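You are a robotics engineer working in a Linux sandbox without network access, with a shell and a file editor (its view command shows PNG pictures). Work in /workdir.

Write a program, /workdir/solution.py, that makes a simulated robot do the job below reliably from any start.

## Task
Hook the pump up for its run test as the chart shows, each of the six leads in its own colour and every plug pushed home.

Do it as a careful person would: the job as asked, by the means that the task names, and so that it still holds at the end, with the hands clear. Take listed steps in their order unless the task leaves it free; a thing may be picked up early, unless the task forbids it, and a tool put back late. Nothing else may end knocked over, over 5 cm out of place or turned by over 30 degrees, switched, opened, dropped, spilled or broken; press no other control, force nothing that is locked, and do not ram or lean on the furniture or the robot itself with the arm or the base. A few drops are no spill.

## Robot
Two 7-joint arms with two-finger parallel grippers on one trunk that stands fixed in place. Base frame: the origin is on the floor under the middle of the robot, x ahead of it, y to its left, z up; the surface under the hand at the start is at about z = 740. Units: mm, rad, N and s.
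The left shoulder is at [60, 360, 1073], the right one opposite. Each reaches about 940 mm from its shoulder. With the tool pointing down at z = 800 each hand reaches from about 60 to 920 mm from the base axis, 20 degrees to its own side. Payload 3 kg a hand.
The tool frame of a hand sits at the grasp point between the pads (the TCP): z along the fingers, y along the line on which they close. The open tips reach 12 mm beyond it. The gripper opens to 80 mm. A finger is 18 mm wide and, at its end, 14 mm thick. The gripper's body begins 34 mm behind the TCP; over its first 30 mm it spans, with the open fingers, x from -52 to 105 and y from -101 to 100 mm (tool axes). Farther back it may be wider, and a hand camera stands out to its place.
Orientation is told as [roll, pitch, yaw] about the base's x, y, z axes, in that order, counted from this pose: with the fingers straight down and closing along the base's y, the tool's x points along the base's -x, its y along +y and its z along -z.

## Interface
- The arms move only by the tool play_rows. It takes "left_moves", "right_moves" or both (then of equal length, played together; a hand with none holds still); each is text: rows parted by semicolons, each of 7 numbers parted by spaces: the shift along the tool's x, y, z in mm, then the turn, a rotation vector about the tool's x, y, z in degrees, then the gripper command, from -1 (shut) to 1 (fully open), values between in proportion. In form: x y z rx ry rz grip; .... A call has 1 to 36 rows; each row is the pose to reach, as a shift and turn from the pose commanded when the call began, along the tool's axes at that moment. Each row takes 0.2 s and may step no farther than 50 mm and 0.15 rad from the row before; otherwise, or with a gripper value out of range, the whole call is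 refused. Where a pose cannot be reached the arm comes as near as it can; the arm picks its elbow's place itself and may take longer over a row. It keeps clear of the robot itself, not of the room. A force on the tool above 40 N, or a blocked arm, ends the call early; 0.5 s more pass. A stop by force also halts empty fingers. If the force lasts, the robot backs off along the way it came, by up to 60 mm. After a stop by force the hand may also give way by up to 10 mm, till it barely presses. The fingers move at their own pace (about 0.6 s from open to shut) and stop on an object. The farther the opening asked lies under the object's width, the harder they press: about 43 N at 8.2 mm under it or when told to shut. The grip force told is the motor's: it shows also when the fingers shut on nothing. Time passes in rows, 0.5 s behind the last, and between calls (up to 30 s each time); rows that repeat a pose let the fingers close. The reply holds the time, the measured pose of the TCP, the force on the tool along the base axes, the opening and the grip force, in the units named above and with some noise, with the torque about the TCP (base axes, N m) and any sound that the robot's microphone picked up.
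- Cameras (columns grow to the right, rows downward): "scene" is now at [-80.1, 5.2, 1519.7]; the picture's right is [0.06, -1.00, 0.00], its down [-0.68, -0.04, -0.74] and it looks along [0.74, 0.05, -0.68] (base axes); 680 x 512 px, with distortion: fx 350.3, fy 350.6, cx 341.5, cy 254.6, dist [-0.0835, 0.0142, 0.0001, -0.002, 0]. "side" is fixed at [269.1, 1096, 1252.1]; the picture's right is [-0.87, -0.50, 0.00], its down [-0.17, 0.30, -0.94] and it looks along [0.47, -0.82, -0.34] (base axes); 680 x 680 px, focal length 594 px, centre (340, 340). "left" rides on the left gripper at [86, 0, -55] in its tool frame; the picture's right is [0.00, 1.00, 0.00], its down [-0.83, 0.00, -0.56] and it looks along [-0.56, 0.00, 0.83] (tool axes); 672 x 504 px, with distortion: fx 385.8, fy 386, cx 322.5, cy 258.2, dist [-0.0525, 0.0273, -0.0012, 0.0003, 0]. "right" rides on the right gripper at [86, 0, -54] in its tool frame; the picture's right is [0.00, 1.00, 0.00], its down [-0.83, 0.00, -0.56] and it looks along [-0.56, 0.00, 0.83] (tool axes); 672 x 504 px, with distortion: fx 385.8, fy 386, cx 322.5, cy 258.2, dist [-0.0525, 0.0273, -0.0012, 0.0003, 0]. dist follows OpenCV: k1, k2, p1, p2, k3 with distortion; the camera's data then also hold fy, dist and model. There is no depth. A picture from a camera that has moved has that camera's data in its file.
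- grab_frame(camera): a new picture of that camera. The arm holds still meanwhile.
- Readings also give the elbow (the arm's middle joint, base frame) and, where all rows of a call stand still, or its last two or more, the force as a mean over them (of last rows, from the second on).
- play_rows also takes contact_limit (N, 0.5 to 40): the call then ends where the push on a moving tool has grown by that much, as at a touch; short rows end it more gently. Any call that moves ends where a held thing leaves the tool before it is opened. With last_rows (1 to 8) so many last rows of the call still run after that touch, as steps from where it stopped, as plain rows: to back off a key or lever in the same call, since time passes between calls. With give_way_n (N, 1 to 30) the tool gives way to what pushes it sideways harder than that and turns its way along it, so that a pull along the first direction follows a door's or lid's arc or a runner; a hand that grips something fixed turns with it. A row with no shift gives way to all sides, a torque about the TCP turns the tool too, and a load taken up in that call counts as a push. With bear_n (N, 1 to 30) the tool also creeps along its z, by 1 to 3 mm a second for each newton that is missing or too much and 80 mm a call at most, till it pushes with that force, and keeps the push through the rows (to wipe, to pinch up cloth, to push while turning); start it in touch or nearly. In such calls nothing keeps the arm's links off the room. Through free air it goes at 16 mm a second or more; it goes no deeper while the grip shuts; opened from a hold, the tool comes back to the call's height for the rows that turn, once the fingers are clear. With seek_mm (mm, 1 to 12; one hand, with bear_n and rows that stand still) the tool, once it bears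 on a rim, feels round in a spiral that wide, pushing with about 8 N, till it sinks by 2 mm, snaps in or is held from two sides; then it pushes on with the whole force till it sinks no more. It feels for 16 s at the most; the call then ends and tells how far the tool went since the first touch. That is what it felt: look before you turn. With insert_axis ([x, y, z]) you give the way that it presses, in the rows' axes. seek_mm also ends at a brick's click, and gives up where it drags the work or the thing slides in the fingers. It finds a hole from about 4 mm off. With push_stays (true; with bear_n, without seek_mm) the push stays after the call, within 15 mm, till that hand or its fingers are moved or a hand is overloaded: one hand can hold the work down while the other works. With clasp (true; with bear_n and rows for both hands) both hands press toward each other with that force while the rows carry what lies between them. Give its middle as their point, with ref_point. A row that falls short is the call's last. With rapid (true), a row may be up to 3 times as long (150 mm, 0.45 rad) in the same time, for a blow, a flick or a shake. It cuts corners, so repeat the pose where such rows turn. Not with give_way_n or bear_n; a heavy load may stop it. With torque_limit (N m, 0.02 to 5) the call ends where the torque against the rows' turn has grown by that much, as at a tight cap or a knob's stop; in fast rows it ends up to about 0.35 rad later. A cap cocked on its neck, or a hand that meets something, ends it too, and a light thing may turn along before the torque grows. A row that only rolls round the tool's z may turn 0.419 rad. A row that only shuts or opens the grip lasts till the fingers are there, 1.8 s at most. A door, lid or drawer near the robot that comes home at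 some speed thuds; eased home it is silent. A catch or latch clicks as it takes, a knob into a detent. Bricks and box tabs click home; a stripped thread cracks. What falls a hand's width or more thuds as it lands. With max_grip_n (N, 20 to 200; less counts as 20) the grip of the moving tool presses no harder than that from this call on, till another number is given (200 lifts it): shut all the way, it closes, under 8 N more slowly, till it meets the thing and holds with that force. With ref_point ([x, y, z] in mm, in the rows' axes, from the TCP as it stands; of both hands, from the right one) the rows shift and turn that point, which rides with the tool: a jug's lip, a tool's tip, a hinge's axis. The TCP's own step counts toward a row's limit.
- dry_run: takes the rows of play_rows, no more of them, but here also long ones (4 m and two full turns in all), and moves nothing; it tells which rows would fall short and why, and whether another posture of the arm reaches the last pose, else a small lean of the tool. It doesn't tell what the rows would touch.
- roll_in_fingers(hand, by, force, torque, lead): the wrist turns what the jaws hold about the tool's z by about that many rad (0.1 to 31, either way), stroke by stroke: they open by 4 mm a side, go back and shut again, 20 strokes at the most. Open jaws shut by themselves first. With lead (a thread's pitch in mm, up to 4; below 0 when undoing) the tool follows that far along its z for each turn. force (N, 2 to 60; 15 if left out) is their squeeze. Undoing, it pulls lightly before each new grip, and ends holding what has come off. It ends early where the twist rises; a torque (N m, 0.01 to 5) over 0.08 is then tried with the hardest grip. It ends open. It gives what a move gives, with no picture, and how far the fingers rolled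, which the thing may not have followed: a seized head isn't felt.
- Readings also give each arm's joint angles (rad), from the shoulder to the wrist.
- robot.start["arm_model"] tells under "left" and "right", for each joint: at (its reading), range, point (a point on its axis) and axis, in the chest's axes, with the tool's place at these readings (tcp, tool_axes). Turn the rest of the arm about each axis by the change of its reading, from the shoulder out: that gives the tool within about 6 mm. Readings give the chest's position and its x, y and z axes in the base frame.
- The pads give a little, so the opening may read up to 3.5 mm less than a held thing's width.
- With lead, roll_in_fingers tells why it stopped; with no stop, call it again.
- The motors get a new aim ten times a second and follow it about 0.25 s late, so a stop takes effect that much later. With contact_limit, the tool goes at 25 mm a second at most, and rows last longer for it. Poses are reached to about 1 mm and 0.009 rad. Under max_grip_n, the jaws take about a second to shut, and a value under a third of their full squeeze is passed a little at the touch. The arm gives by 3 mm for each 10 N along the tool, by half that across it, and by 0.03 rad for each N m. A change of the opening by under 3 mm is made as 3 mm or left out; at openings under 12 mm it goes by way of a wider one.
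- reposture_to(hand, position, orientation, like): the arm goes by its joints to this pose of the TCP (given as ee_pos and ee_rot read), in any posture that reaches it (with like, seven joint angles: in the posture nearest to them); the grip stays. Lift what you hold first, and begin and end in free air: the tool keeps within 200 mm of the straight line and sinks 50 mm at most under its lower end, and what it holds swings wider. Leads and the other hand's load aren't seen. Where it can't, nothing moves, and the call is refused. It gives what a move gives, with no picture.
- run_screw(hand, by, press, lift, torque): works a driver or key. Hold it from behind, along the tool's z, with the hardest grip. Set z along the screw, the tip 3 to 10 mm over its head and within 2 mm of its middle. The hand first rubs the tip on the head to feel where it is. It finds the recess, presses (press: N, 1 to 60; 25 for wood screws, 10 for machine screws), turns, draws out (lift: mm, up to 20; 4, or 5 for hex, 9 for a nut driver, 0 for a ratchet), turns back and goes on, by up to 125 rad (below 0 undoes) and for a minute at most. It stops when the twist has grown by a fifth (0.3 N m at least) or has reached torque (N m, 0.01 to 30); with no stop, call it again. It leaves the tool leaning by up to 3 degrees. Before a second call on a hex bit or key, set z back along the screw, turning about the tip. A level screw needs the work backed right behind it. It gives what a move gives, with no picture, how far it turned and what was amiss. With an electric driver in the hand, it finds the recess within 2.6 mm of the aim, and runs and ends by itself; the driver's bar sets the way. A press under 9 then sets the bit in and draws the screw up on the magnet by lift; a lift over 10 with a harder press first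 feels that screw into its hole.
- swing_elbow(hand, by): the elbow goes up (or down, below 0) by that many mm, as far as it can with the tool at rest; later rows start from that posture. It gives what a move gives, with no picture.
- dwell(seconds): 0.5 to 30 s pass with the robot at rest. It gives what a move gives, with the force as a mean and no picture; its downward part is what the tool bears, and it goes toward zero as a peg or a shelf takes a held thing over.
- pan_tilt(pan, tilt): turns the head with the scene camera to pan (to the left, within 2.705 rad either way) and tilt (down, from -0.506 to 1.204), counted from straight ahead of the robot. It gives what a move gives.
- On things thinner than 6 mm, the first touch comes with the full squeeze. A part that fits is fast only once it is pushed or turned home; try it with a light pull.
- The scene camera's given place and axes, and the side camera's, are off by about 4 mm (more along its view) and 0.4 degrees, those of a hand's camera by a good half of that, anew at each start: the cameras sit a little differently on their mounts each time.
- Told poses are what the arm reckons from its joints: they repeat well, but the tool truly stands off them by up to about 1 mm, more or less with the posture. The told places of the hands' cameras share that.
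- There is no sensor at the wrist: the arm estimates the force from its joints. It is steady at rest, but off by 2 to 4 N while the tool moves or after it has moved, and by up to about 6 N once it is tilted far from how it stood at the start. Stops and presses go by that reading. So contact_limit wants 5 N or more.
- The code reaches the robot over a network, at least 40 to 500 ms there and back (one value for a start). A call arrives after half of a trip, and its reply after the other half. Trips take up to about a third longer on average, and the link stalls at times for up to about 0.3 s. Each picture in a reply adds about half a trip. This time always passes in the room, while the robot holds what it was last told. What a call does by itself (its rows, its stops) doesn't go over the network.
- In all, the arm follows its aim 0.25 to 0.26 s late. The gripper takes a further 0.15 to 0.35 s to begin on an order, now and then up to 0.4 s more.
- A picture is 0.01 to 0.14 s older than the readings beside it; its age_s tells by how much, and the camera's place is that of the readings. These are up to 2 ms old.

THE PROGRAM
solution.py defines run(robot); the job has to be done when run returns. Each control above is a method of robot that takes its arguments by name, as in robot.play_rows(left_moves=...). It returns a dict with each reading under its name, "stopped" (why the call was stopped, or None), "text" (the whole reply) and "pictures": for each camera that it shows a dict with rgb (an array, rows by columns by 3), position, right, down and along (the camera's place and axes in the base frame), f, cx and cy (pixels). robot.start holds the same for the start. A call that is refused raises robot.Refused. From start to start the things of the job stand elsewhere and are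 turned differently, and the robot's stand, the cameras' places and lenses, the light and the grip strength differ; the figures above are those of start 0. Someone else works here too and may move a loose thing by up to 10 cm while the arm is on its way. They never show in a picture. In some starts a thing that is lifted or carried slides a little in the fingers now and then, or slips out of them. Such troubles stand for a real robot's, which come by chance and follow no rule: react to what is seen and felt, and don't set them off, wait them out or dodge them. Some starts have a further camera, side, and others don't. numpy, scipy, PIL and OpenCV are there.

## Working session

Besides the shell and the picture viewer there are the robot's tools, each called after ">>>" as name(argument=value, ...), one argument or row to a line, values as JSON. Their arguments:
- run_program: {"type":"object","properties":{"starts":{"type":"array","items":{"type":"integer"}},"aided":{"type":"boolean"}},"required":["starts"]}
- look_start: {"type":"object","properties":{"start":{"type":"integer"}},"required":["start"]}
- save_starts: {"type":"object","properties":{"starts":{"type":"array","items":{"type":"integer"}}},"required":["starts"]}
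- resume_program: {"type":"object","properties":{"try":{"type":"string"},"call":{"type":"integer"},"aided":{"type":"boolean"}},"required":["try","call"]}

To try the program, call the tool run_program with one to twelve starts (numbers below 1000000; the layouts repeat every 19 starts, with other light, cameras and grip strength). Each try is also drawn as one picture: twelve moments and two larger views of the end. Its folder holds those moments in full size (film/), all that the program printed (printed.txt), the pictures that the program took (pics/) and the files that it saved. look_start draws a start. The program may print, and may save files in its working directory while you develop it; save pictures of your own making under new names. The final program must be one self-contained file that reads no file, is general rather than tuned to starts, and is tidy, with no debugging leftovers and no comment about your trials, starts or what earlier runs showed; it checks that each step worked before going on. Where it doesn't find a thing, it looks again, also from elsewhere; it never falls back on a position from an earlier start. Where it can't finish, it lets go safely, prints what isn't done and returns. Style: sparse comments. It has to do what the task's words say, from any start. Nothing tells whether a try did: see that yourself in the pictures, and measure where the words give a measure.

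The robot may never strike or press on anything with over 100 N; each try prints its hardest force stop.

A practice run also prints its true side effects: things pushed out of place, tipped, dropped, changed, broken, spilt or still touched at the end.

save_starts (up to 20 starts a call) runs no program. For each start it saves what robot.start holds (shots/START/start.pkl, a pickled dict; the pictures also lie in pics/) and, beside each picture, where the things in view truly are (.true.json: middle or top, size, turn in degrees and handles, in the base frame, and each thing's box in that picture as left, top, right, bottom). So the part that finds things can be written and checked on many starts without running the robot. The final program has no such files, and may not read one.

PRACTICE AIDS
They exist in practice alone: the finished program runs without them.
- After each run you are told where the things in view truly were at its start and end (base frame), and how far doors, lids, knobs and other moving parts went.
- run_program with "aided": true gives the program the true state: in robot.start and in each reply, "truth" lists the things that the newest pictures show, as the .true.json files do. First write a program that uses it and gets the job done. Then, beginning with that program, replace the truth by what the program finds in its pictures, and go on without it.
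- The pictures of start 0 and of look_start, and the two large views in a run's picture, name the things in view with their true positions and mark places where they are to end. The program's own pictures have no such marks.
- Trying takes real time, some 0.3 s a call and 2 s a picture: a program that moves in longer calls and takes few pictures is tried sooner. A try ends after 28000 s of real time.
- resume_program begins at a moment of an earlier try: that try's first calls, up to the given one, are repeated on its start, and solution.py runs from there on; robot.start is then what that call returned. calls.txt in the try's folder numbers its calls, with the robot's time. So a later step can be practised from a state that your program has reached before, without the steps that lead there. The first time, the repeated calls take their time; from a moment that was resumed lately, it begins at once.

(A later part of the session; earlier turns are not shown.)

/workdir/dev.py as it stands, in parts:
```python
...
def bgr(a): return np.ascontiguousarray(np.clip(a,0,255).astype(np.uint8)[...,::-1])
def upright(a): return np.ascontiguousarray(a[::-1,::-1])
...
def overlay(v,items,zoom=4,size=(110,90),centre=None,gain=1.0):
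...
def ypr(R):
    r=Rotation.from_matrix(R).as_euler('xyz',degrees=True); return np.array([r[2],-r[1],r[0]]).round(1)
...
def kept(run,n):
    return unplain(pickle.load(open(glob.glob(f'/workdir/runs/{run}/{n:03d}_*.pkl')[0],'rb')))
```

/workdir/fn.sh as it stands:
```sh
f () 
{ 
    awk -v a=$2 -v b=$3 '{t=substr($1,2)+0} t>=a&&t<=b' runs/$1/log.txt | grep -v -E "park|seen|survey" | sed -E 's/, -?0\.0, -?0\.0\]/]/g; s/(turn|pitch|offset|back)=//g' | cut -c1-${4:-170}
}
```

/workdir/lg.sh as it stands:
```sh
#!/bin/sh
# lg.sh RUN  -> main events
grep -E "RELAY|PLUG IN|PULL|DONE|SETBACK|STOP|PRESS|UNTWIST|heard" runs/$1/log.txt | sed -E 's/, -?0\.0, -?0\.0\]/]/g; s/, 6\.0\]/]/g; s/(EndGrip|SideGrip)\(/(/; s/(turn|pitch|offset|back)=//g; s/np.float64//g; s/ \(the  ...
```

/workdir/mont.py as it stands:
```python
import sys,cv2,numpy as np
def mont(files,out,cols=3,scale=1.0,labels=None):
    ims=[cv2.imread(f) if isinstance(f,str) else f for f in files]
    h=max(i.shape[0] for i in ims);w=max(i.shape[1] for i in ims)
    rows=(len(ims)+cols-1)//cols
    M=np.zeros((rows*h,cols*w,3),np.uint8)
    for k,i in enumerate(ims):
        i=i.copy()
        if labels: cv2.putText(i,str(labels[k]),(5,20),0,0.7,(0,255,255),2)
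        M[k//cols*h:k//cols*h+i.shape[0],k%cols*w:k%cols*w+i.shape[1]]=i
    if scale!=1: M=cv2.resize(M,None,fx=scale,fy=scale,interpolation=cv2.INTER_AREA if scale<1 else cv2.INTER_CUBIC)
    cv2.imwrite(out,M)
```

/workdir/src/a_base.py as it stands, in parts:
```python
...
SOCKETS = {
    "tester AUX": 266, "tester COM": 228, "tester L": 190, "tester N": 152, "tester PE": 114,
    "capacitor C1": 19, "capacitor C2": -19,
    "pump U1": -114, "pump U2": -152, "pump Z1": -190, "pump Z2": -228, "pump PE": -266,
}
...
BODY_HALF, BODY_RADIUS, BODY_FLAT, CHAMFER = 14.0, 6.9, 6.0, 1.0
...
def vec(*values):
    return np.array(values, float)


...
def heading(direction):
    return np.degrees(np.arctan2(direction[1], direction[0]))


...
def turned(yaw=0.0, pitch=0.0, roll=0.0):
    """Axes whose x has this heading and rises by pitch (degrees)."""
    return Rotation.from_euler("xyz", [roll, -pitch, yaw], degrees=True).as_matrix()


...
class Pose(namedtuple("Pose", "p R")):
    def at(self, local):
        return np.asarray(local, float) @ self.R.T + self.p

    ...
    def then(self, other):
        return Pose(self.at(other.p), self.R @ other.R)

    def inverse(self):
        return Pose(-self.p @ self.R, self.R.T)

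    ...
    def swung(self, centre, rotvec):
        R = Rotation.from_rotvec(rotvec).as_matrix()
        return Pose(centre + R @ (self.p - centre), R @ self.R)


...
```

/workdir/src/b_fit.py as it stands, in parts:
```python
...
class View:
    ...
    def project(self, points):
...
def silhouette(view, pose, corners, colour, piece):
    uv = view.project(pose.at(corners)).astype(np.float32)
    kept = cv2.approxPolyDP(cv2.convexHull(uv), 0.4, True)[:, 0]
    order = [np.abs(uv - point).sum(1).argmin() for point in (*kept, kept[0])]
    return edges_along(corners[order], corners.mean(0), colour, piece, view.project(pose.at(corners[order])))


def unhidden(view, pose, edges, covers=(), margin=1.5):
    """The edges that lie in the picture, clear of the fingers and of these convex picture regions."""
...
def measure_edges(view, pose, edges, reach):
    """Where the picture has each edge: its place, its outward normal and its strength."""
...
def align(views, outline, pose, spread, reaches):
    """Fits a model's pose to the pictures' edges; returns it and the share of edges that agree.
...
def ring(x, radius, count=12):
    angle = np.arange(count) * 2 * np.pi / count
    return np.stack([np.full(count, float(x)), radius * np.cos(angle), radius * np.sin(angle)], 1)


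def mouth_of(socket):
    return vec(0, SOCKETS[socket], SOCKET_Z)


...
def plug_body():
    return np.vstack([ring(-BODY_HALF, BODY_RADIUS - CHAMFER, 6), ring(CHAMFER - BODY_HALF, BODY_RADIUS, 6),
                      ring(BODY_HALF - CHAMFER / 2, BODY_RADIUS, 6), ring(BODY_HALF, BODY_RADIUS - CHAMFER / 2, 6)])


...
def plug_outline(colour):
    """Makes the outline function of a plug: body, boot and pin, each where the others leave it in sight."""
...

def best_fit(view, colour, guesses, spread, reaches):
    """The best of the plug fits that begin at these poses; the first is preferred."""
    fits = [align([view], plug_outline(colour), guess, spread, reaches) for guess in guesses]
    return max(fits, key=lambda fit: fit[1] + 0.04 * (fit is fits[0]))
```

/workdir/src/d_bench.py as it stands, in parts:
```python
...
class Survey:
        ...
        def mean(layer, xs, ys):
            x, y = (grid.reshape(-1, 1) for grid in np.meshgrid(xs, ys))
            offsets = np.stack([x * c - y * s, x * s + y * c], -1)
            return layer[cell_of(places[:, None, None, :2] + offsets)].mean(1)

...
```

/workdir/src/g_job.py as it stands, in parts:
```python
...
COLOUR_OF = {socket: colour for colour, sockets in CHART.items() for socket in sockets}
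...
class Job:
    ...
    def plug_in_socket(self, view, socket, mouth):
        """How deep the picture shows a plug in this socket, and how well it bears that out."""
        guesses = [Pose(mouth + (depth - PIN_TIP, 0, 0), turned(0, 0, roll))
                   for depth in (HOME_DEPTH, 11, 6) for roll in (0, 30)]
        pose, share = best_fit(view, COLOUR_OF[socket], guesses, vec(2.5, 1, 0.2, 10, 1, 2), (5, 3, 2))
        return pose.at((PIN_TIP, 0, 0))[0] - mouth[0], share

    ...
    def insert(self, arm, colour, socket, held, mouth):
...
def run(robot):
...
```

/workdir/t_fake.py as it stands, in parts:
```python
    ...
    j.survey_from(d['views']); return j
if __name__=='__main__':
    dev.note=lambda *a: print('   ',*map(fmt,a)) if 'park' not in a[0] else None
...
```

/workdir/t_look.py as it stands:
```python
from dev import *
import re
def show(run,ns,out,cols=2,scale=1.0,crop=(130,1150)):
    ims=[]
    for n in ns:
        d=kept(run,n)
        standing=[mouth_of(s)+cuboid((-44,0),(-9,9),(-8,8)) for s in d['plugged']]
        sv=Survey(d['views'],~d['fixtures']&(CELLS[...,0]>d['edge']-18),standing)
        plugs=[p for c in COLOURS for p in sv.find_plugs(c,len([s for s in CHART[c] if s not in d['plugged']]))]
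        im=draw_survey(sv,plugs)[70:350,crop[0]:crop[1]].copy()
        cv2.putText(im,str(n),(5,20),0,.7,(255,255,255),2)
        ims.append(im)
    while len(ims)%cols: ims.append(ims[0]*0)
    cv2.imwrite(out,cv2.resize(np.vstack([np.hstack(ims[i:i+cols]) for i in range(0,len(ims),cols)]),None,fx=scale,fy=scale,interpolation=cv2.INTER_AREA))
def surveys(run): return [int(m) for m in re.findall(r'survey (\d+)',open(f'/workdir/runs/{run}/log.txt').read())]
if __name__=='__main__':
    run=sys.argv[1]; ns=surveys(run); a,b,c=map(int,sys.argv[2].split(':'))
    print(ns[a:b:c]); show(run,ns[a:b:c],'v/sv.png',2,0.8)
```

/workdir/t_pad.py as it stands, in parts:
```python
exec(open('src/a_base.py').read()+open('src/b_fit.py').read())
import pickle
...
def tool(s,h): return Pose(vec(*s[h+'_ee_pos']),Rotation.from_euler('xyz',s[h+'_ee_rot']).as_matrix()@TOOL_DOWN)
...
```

```bash
cd /workdir; cat > t_held.py <<'E'
from dev import *
def tile(run,n,zoom=3,size=(130,130)):
    d=kept(run,n); v=d['view']; p=d['pose']
    im=overlay(v,[(p,plug_outline(d['colour']))],zoom=zoom,size=size,centre=p.at((10,0,0)),gain=1.5 if d['colour']=='black' else 1)
    cv2.putText(im,f'{run[4:]}:{n}',(2,14),0,.5,(255,255,255),1); return im
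if __name__=='__main__':
    ims=[tile(a.split(':')[0],int(n)) for a in sys.argv[1:] for n in a.split(':')[1].split(',')]
    while len(ims)%4: ims.append(ims[0]*0)
    cv2.imwrite('v/a.png',np.vstack([np.hstack(ims[i:i+4]) for i in range(0,len(ims),4)]))
E
python3 t_held.py 012_start18:46,47,48,49
cat > /tmp/t3.py <<'E'
import sys; sys.path.insert(0,'/workdir')
from t_fake import *
from t_look import surveys
for n in surveys('012_start18'):
    d=kept('012_start18',n)
    if 'tester PE' in d['plugged']:
        print(n,np.round(Job.plug_in_socket(None,d['views'][0],'tester PE',mouth_of('tester PE')),2),np.round(Job.plug_in_socket(None,d['views'][0],'tester N',mouth_of('tester N')),2))
E
python3 /tmp/t3.py
```

```text
40 [15.71  0.79] [18.35  0.92]
44 [16.09  0.79] [18.38  0.92]
50 [16.16  0.79] [18.4   0.92]
52 [15.88  0.79] [18.17  0.92]
56 [16.2   0.79] [18.5   0.85]
60 [15.73  0.79] [18.05  0.85]
62 [16.5  0.8] [18.98  0.92]
66 [15.88  0.8 ] [18.43  0.92]
70 [16.24  0.8 ] [18.69  0.92]
72 [16.01  0.8 ] [18.33  0.88]
74 [16.7   0.79] [19.08  0.88]
76 [10.89  0.86] [18.66  0.88]
78 [10.94  0.88] [18.9   0.79]
82 [10.97  0.88] [18.73  0.81]
85 [10.62  0.88] [18.38  0.81]
89 [10.59  0.88] [18.44  0.88]
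```

View /workdir/v/a.png

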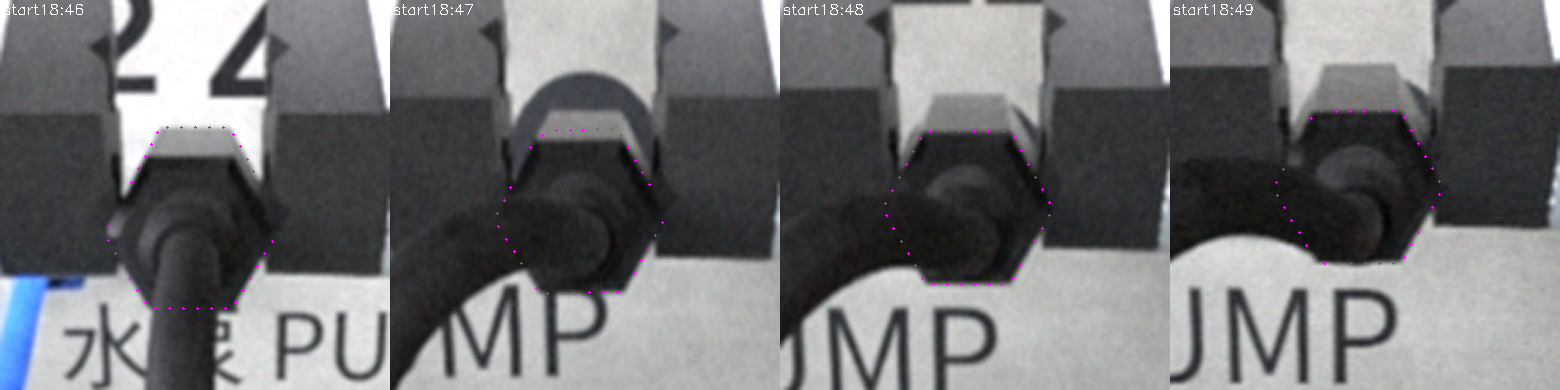

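```bash
cd /workdir; cat > t_full.py <<'E'
from dev import *
ims=[]
for a in sys.argv[1:]:
    run=a.split(':')[0]
    for n in a.split(':')[1].split(','):
        d=kept(run,int(n)); v=d['view'] if 'view' in d else d['views'][0]
        im=upright(bgr(v.rgb)); cv2.putText(im,f'{run[4:]}:{n}',(2,24),0,.8,(255,0,255),2); ims.append(cv2.resize(im,None,fx=.75,fy=.75,interpolation=cv2.INTER_AREA))
while len(ims)%3: ims.append(ims[0]*0)
cv2.imwrite('v/a.png',np.vstack([np.hstack(ims[i:i+3]) for i in range(0,len(ims),3)]))
E
python3 t_full.py 012_start4:55,56,61 012_start5:78,79,83,26,27,32
```

```text
(no output)
```

View /workdir/v/a.png

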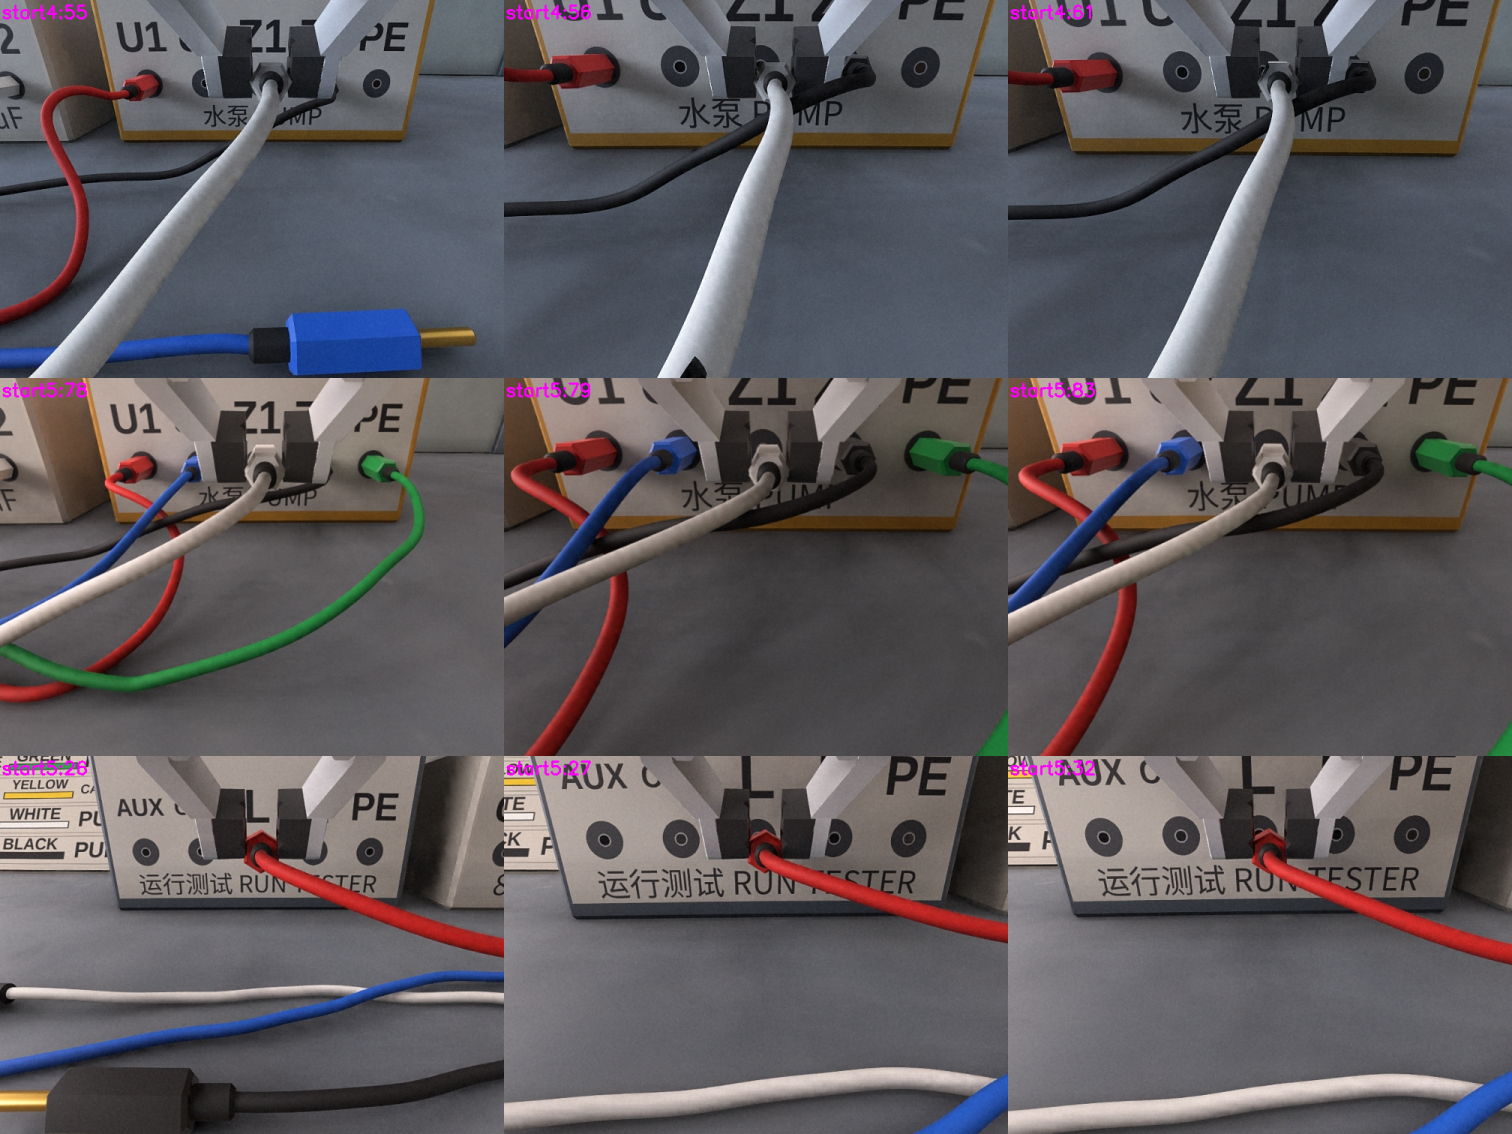

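```bash
cd /workdir
cat > t_heldall.py <<'E'
from dev import *
import re,os
def cases(colour,runs):
    for run in runs:
        for f in sorted(glob.glob(f'runs/{run}/*_held.pkl')):
            n=int(os.path.basename(f)[:3]); d=kept(run,n)
            if d['colour']==colour: yield run,n,d
def tile(run,n,d,pose=None,text='',zoom=2,size=(90,100),outline=None):
    v=d['view']; p=d['pose'] if pose is None else pose
    im=overlay(v,[(p,outline or plug_outline(d['colour']))],zoom=zoom,size=size,centre=d['pose'].at((-6,0,1)),gain=1.5 if d['colour']=='black' else 1)
    cv2.putText(im,f'{run[1:3]}/{run[9:]}:{n} {text}',(2,12),0,.42,(0,255,255),1); return im
def sheet(ims,cols=9,out='v/a.png'):
    while len(ims)%cols: ims.append(ims[0]*0)
    cv2.imwrite(out,np.vstack([np.hstack(ims[i:i+cols]) for i in range(0,len(ims),cols)]))
RUNS=[os.path.basename(r) for r in sorted(glob.glob('runs/009*')+glob.glob('runs/01[2-9]*')+glob.glob('runs/0[2-9]*'))]
if __name__=='__main__':
    ims=[tile(r,n,d,text=f"{ypr(d['pose'].R)[1]:.0f}") for r,n,d in cases(sys.argv[1],RUNS)]
    print(len(ims)); sheet(ims[-63:])
E
python3 t_heldall.py black
```

```text
49
```

View /workdir/v/a.png

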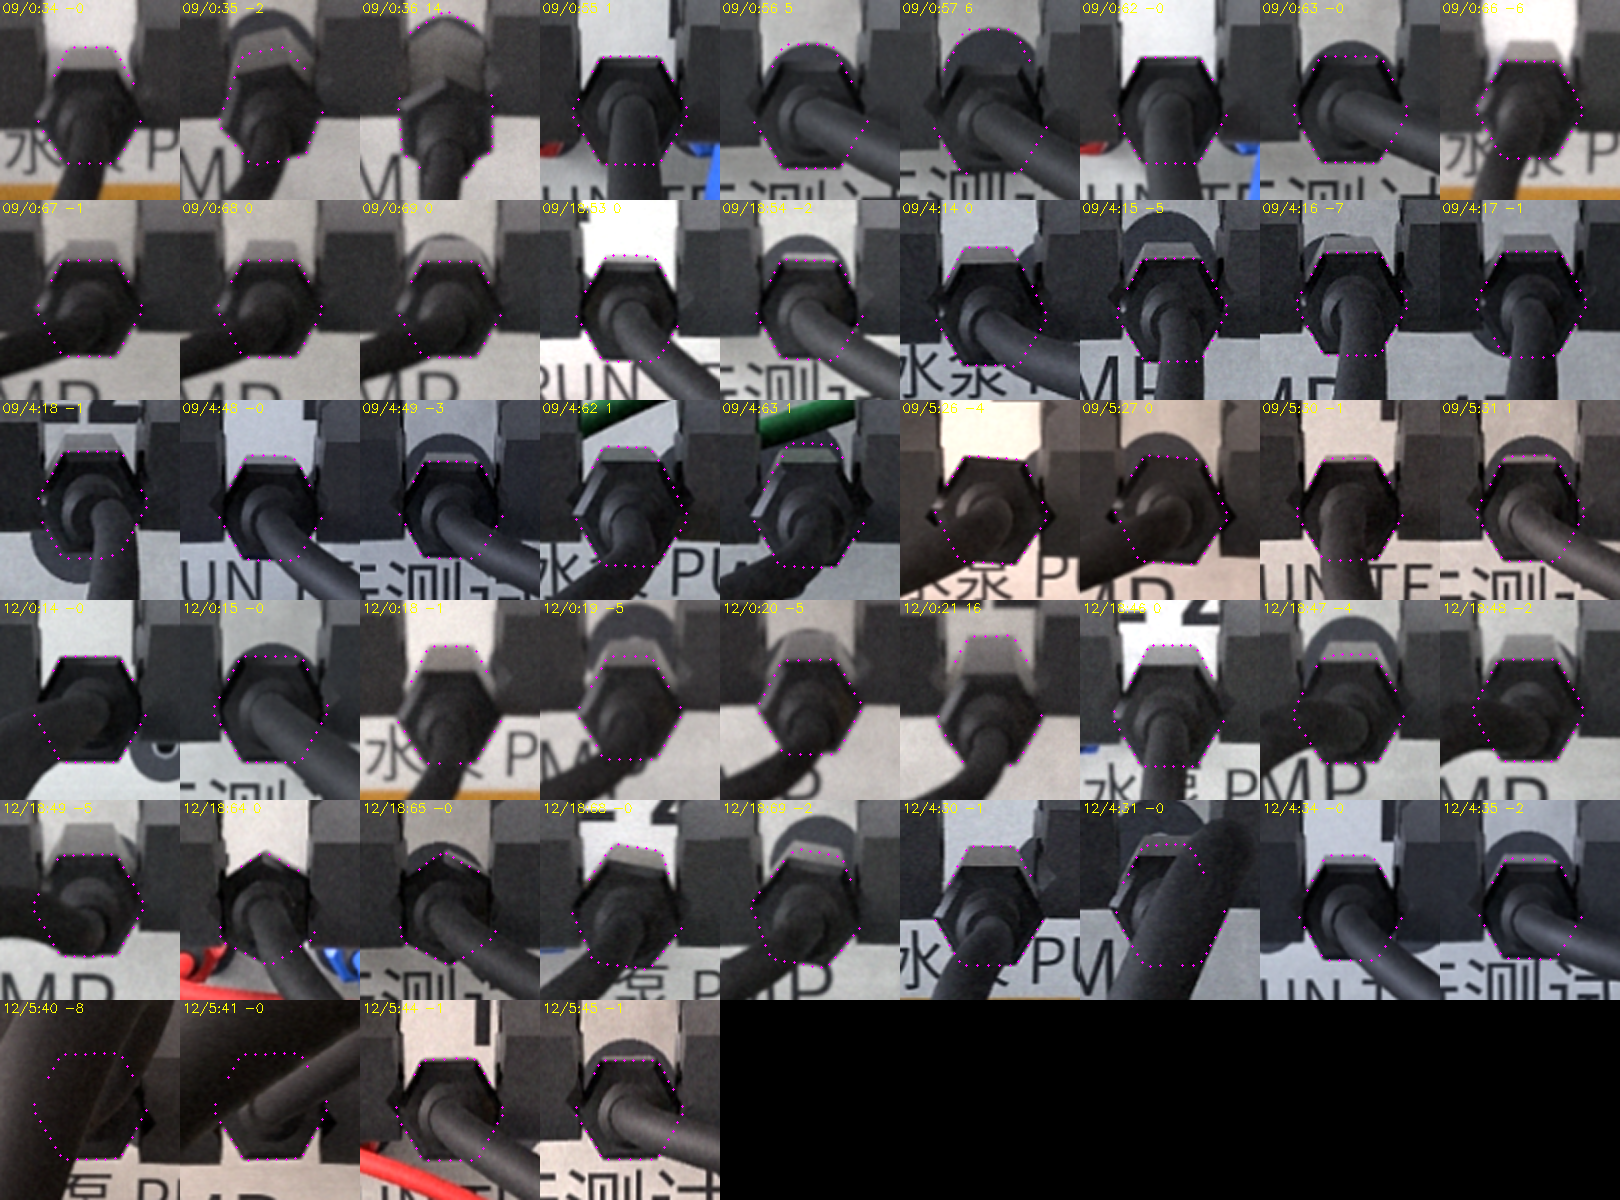

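```bash
cd /workdir; python3 - <<'E'
from t_heldall import *
ims=[tile(r,n,d,text=f"{ypr(d['pose'].R)[1]:.0f}") for r,n,d in cases('white',RUNS)]
print(len(ims)); sheet(ims[-36:])
E
```

```text
45
```

View /workdir/v/a.png

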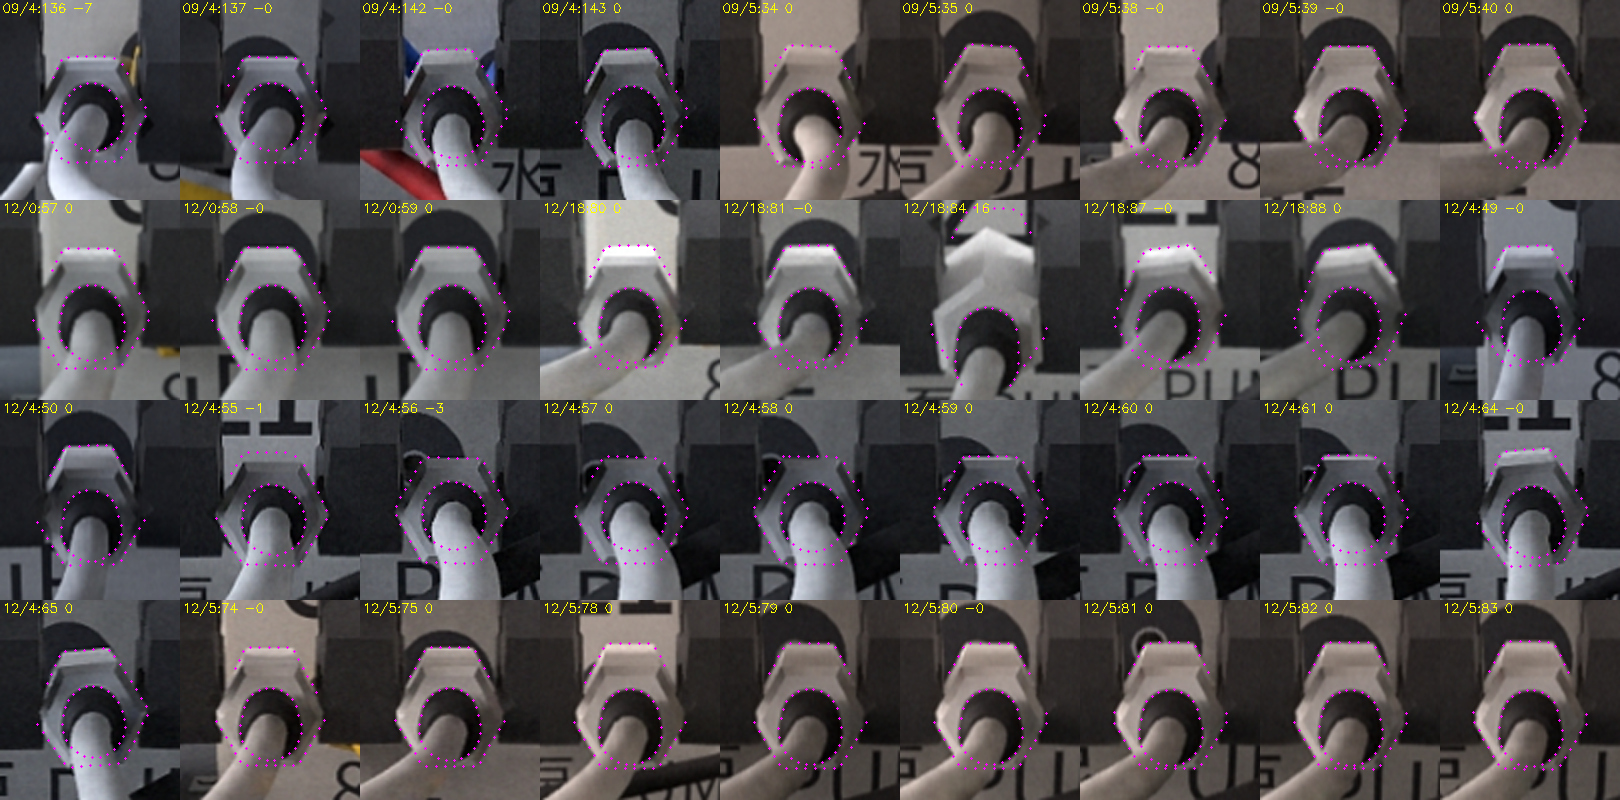

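```bash
cd /workdir; python3 - <<'E'
p='src/b_fit.py'; s=open(p).read()
s=s.replace('''def best_fit(view''','''def fit_black_from_behind(view, pose):
    """A black plug's sides may gleam, so its rear face gives its place and the outline beyond that its tilt."""
    rear = ring(CHAMFER - BODY_HALF, BODY_RADIUS, 6)

    def rear_outline(view, pose):
        return unhidden(view, pose, silhouette(view, pose, rear, "black", 5.0))

    def evidence(trial):
        edges = silhouette(view, trial, plug_body(), "black", 3.0)
        edges = unhidden(view, trial, edges, [view.project(trial.at(rear))])
        return np.sum(measure_edges(view, trial, edges, 1)[2] - 0.4) if len(edges.start) else 0

    pose, share = align([view], rear_outline, pose, vec(0.5, 0.5, 1.5, 4, 0.01, 0.01), (9, 5, 2, 2))
    tilts = np.arange(-14, 21)
    trials = [pose.swung(pose.at(rear.mean(0)), -np.radians(tilt) * view.tool.R[:, 1]) for tilt in tilts]
    scores = ndimage.gaussian_filter1d([evidence(trial) for trial in trials] - 0.25 * np.abs(tilts), 0.8)
    return (trials[np.argmax(scores)] if share > 0.3 else pose), share


def best_fit(view''')
open(p,'w').write(s)
E
python3 - <<'E'
from t_heldall import *
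ims=[];prev=None;last=None
for r,n,d in cases('black',RUNS):
    v=d['view']; across=v.tool.R[:,1]; first=v.tool.p[0]<-80
    if first:
        pose=d['pose']; pose=Pose(pose.p,turned(heading(across)-90,0,30 if v.gap<11.4 else 0))
    else: pose=v.tool.then(prev)
    p,share=fit_black_from_behind(v,pose); prev=v.tool.inverse().then(p)
    ims.append(tile(r,n,d,p,text=f"{'S' if first else ''} {ypr(p.R)[1]:.0f} {share:.1f}"))
sheet(ims)
E
```

```text
(no output)
```

View /workdir/v/a.png

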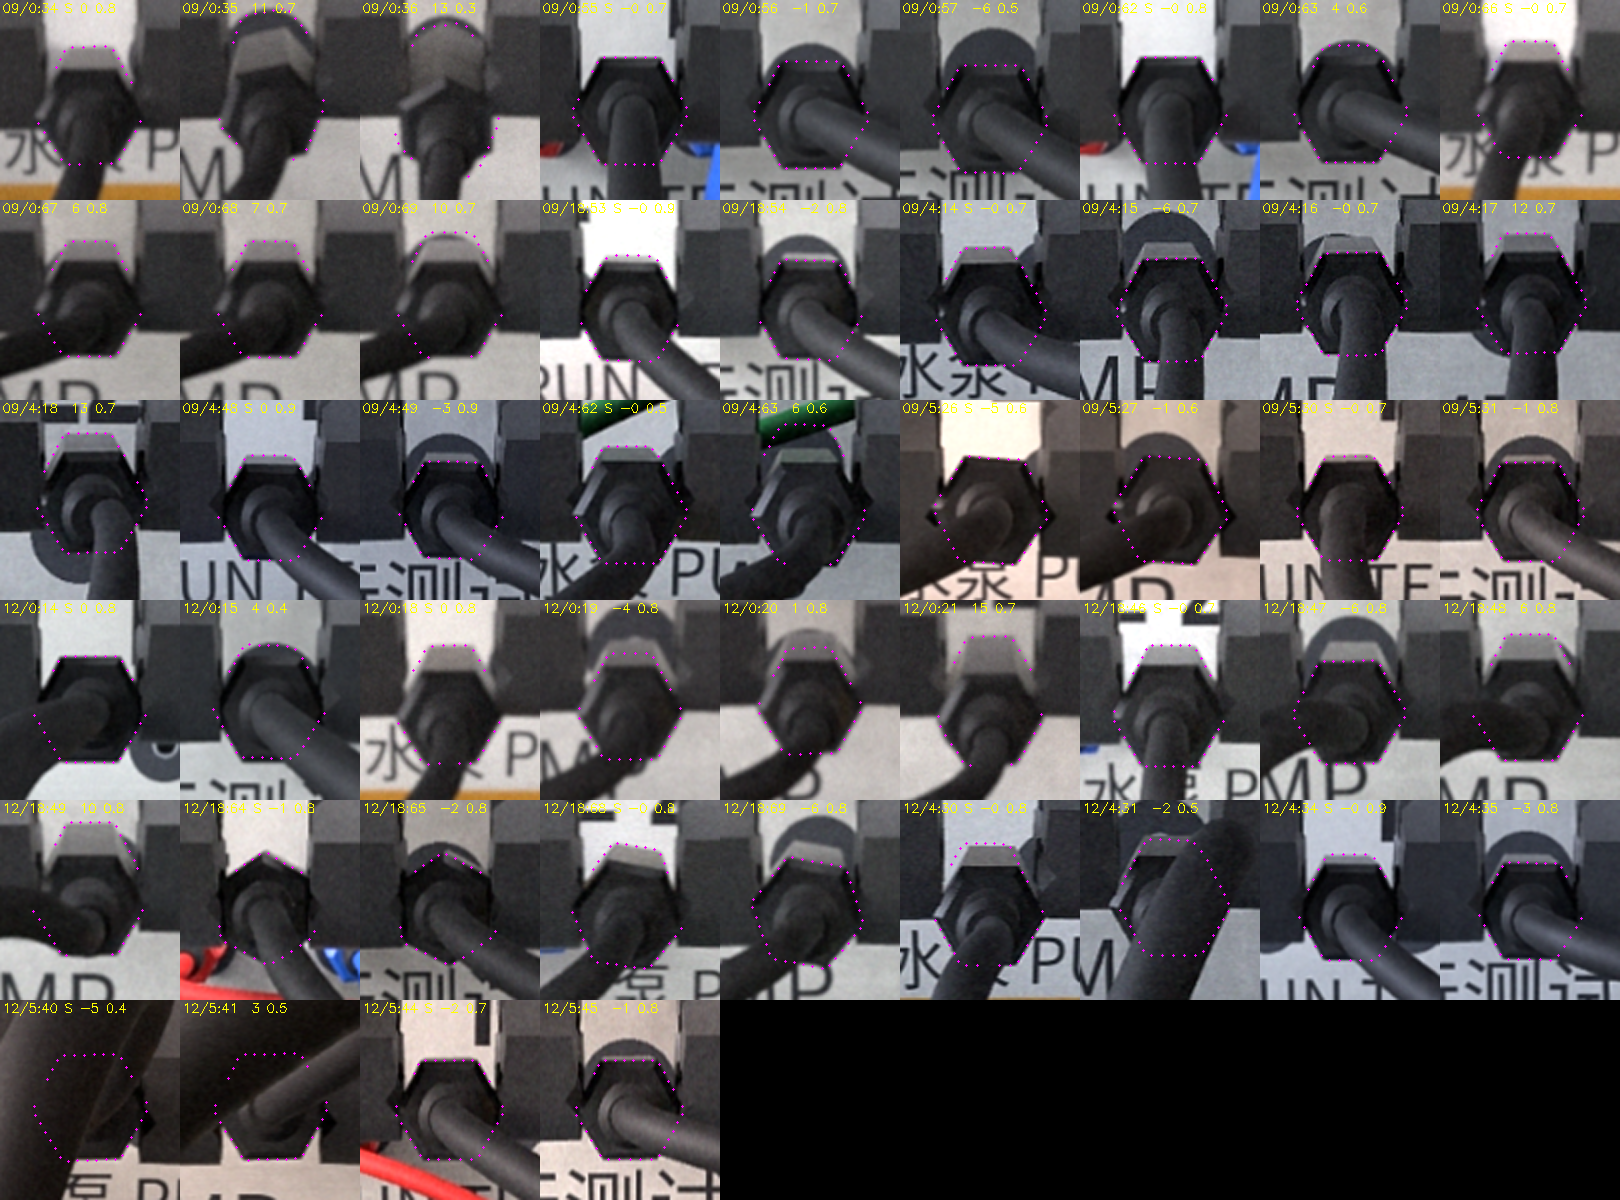

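```bash
cd /workdir; python3 - <<'E'
import re,glob
for f in sorted(glob.glob('runs/012*/log.txt')):
    cur=[]
    for l in open(f):
        if 'PLUG IN' in l: cur=[l.split()[4][:3]+' '+l.split()[6]]
        m=re.search(r'took.*gap ([\d.]+)',l)
        if m and cur: cur.append('g'+m.group(1)[:4])
        m=re.search(r'(push|wiggle) ([\d.]+).* -> ([-\d.]+) F ([-\d.]+) snap (\w)',l)
        if m: cur.append(f"{m.group(1)[0]}{float(m.group(3)):.0f}/{float(m.group(4)):.0f}{'*' if m.group(5)=='T' else ''}")
        if 'regrip' in l: cur.append('RG')
        if 'DONE' in l or 'badly' in l: print(' '.join(cur),end=' | '); cur=[]
    print()
E
cat > /tmp/t4.py <<'E'
import sys; sys.path.insert(0,'/workdir')
from t_heldall import *
for run in RUNS:
    for f in sorted(glob.glob(f'runs/{run}/*_inspect.pkl')):
        d=kept(run,int(os.path.basename(f)[:3])); v=d['view']; rig=d['rig']
        out=[]
        for s in SOCKETS:
            if COLOUR_OF[s] in('black','white') and abs(SOCKETS[s]-v.eye[1])<100:
                m=rig.at(mouth_of(s)); dep,sh=Job.plug_in_socket(None,v,s,m); out.append(f'{s} {dep:.1f} {sh:.2f}')
        print(run,out)
E
python3 /tmp/t4.py; python3 t_full.py 012_start18:90,91 012_start5:$(ls runs/012_start5/*inspect.pkl | head -1 | xargs basename | cut -c1-3)
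```

```text
bla COM g12.3 p9/6 p15/16* | bla Z2 g12.2 p-0/0 p1/-1 w2/7 p8/6 p11/28 w16/22 p17/20* | yel C1 g12.3 p-1/-1 p7/8 p14/23* | yel AUX g12.2 p9/2 p15/17* | blu N g12.2 p9/2 p14/16* | blu U2 g12.5 p7/0 p13/21* | gre PE g12.3 p9/5 p13/23 w16/24* | gre PE g12.3 p8/-1 p14/21* | red U1 g12.5 p5/-4 w9/9 p14/21* | red L g10.8 p9/5 p15/14* | whi C2 g12.3 p-2/-0 p8/6 p13/27* | 
blu N g12.3 p9/3 RG p13/19 w18/21* | blu U2 g12.5 p6/1 w10/6 p13/27 w18/23* | yel C1 g12.3 p9/5 p13/26 w20/22* | yel AUX g12.3 p10/3 p15/17 w20/19* | gre PE g12.3 p8/5 p14/18 w17/19 p17/23 RG p16/13 w18/17 p18/20 | gre PE g12.3 p10/7 p16/14* | red L g12.3 p9/4 p16/18 w20/20* | red U1 g12.3 p8/6 p10/32 w15/20 p16/23 RG p16/15 w18/21* | bla COM g11.0 p5/3 w14/6 p17/11 w20/21* | bla Z2 g12.3 p9/4 p16/16 w20/18* | whi C2 g12.5 p9/4 p15/16* | whi Z1 g11.2 | whi Z1 g12.3 p8/6 p12/27 w15/19 p17/20* | 
bla Z2 g12.2 p8/2 p14/19* | bla COM g12.3 p8/7 p13/22 w16/21* | red U1 g12.3 p8/8 p13/23* | red L g12.2 p-2/1 p8/-0 p9/1 w14/19* | whi C2 g12.2 p5/0 w6/8 p8/35 w10/21 p12/32 RG p13/24 w17/19* | whi Z1 g12.5 p-3/-1 p-3/-3 p-4/-3 p-4/-3 p-4/-4 p-4/-3 | whi Z1 g12.4 p7/-1 p8/1 w11/21 p15/26* | yel AUX g12.3 p9/6 p15/17* | yel C1 g11.1 p7/-1 p13/24* | gre PE g12.2 p8/2 p14/18* | gre PE g12.3 p7/0 p12/25* | blu N g12.2 p-2/-0 p-2/-1 p-3/0 p8/1 p12/23 w15/22* | blu U2 g12.3 p8/6 p13/26* | 
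red U1 g12.6 p8/1 p14/18* | red L g11.2 p-3/0 p-3/1 p-3/-1 p-3/1 p-3/1 p-3/1 | red L g11.2 p-1/-0 p8/4 p14/19* | bla Z2 g12.6 p9/5 p16/15* | bla COM g12.6 p9/4 p14/20* | yel C1 g12.6 p6/0 w8/8 p12/26 w14/25 p14/28 RG p15/19 w18/0* | yel AUX g12.2 p7/-3 p11/26 w18/20* | gre PE g12.6 p8/0 p13/19* | gre PE g12.6 p8/-0 p13/22* | blu N g12.2 p8/-1 p14/18* | blu U2 g12.2 p8/1 p11/28 w16/21* | whi C2 g12.6 p8/-0 p13/21* | whi Z1 g12.6 p-3/-0 p-3/-1 p-3/0 p-3/2 p7/1 p10/0 w13/1 p15/28* | 
009_start0 ['tester COM 16.3 0.57']
009_start0 ['capacitor C2 16.0 0.84']
009_start0 ['pump Z1 16.1 0.75', 'pump Z2 16.1 0.49']
009_start5 ['tester COM 16.1 0.52']
009_start5 ['capacitor C2 15.9 0.76']
009_start5 ['pump Z1 15.9 0.78', 'pump Z2 16.0 0.48']
012_start18 ['capacitor C2 15.1 0.84']
012_start18 ['pump Z1 14.9 0.82', 'pump Z2 16.0 0.52']
012_start5 ['tester COM 15.8 0.58']
012_start5 ['capacitor C2 16.1 0.80']
012_start5 ['pump Z1 15.8 0.78', 'pump Z2 15.7 0.47']
```

View /workdir/v/a.png

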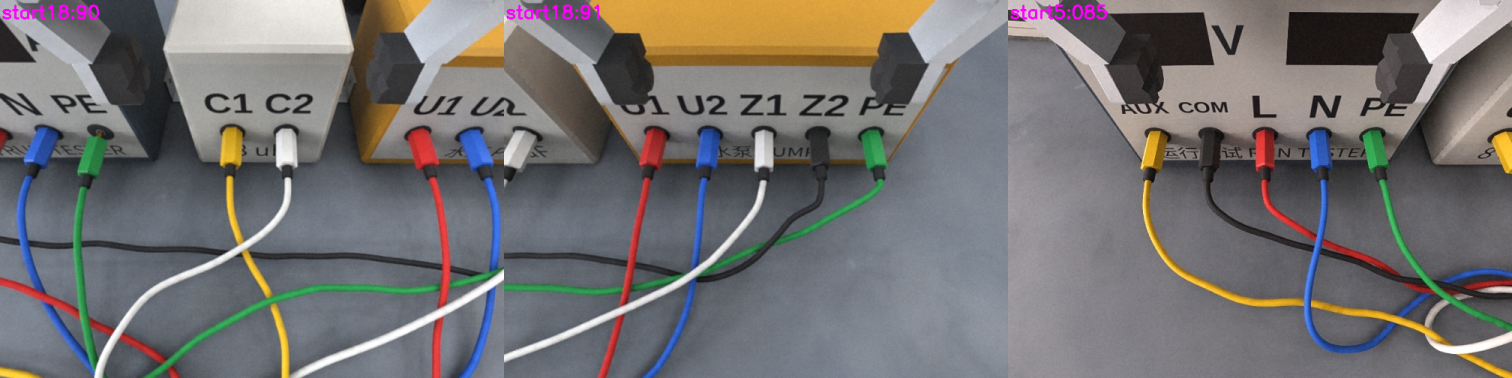

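```bash
cd /workdir; cat > /tmp/t3.py <<'E'
import sys; sys.path.insert(0,'/workdir')
from t_fake import *
from t_look import surveys
ims=[]
for run,ns in (('012_start18',[44,74,76]),('012_start5',surveys('012_start5')[-2:]),('012_start0',surveys('012_start0')[-1:])):
  for n in ns:
    d=kept(run,n); v=d['views'][0]
    print(run,n,[(s[7:],round(float(Job.plug_in_socket(None,v,s,mouth_of(s))[0]),1)) for s in d['plugged'] if 'tester' in s])
    c=v.project(mouth_of('tester PE')+(-15,19,0))
    ims.append(upright(cv2.resize(bgr(cv2.getRectSubPix(v.rgb,(84,60),(float(c[0]),float(c[1])))),None,fx=6,fy=6,interpolation=cv2.INTER_CUBIC)))
cv2.imwrite('v/a.png',np.vstack([np.hstack(ims[:3]),np.hstack(ims[3:])]))
E
python3 /tmp/t3.py; grep -c -i "pop" runs/012*/log.txt runs/009*/log.txt
```

```text
012_start18 44 [('N', 18.4), ('AUX', 18.5), ('PE', 16.1)]
012_start18 74 [('N', 19.1), ('AUX', 19.1), ('PE', 16.7), ('L', 19.2), ('COM', 20.1)]
012_start18 76 [('N', 18.7), ('AUX', 18.7), ('PE', 10.9), ('L', 18.8), ('COM', 20.4)]
012_start5 76 [('L', 15.9), ('COM', 17.7), ('AUX', 14.9), ('PE', 16.4), ('N', 16.1)]
012_start5 84 [('L', 15.9), ('COM', 17.6), ('AUX', 14.9), ('PE', 16.4), ('N', 16.2)]
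012_start0 60 [('COM', 18.2), ('AUX', 16.6), ('N', 16.4), ('PE', 16.3), ('L', 16.6)]
runs/012_start0/log.txt:0
runs/012_start18/log.txt:0
runs/012_start4/log.txt:0
runs/012_start5/log.txt:0
runs/009_start0/log.txt:0
runs/009_start18/log.txt:1
runs/009_start4/log.txt:1
runs/009_start5/log.txt:0
```

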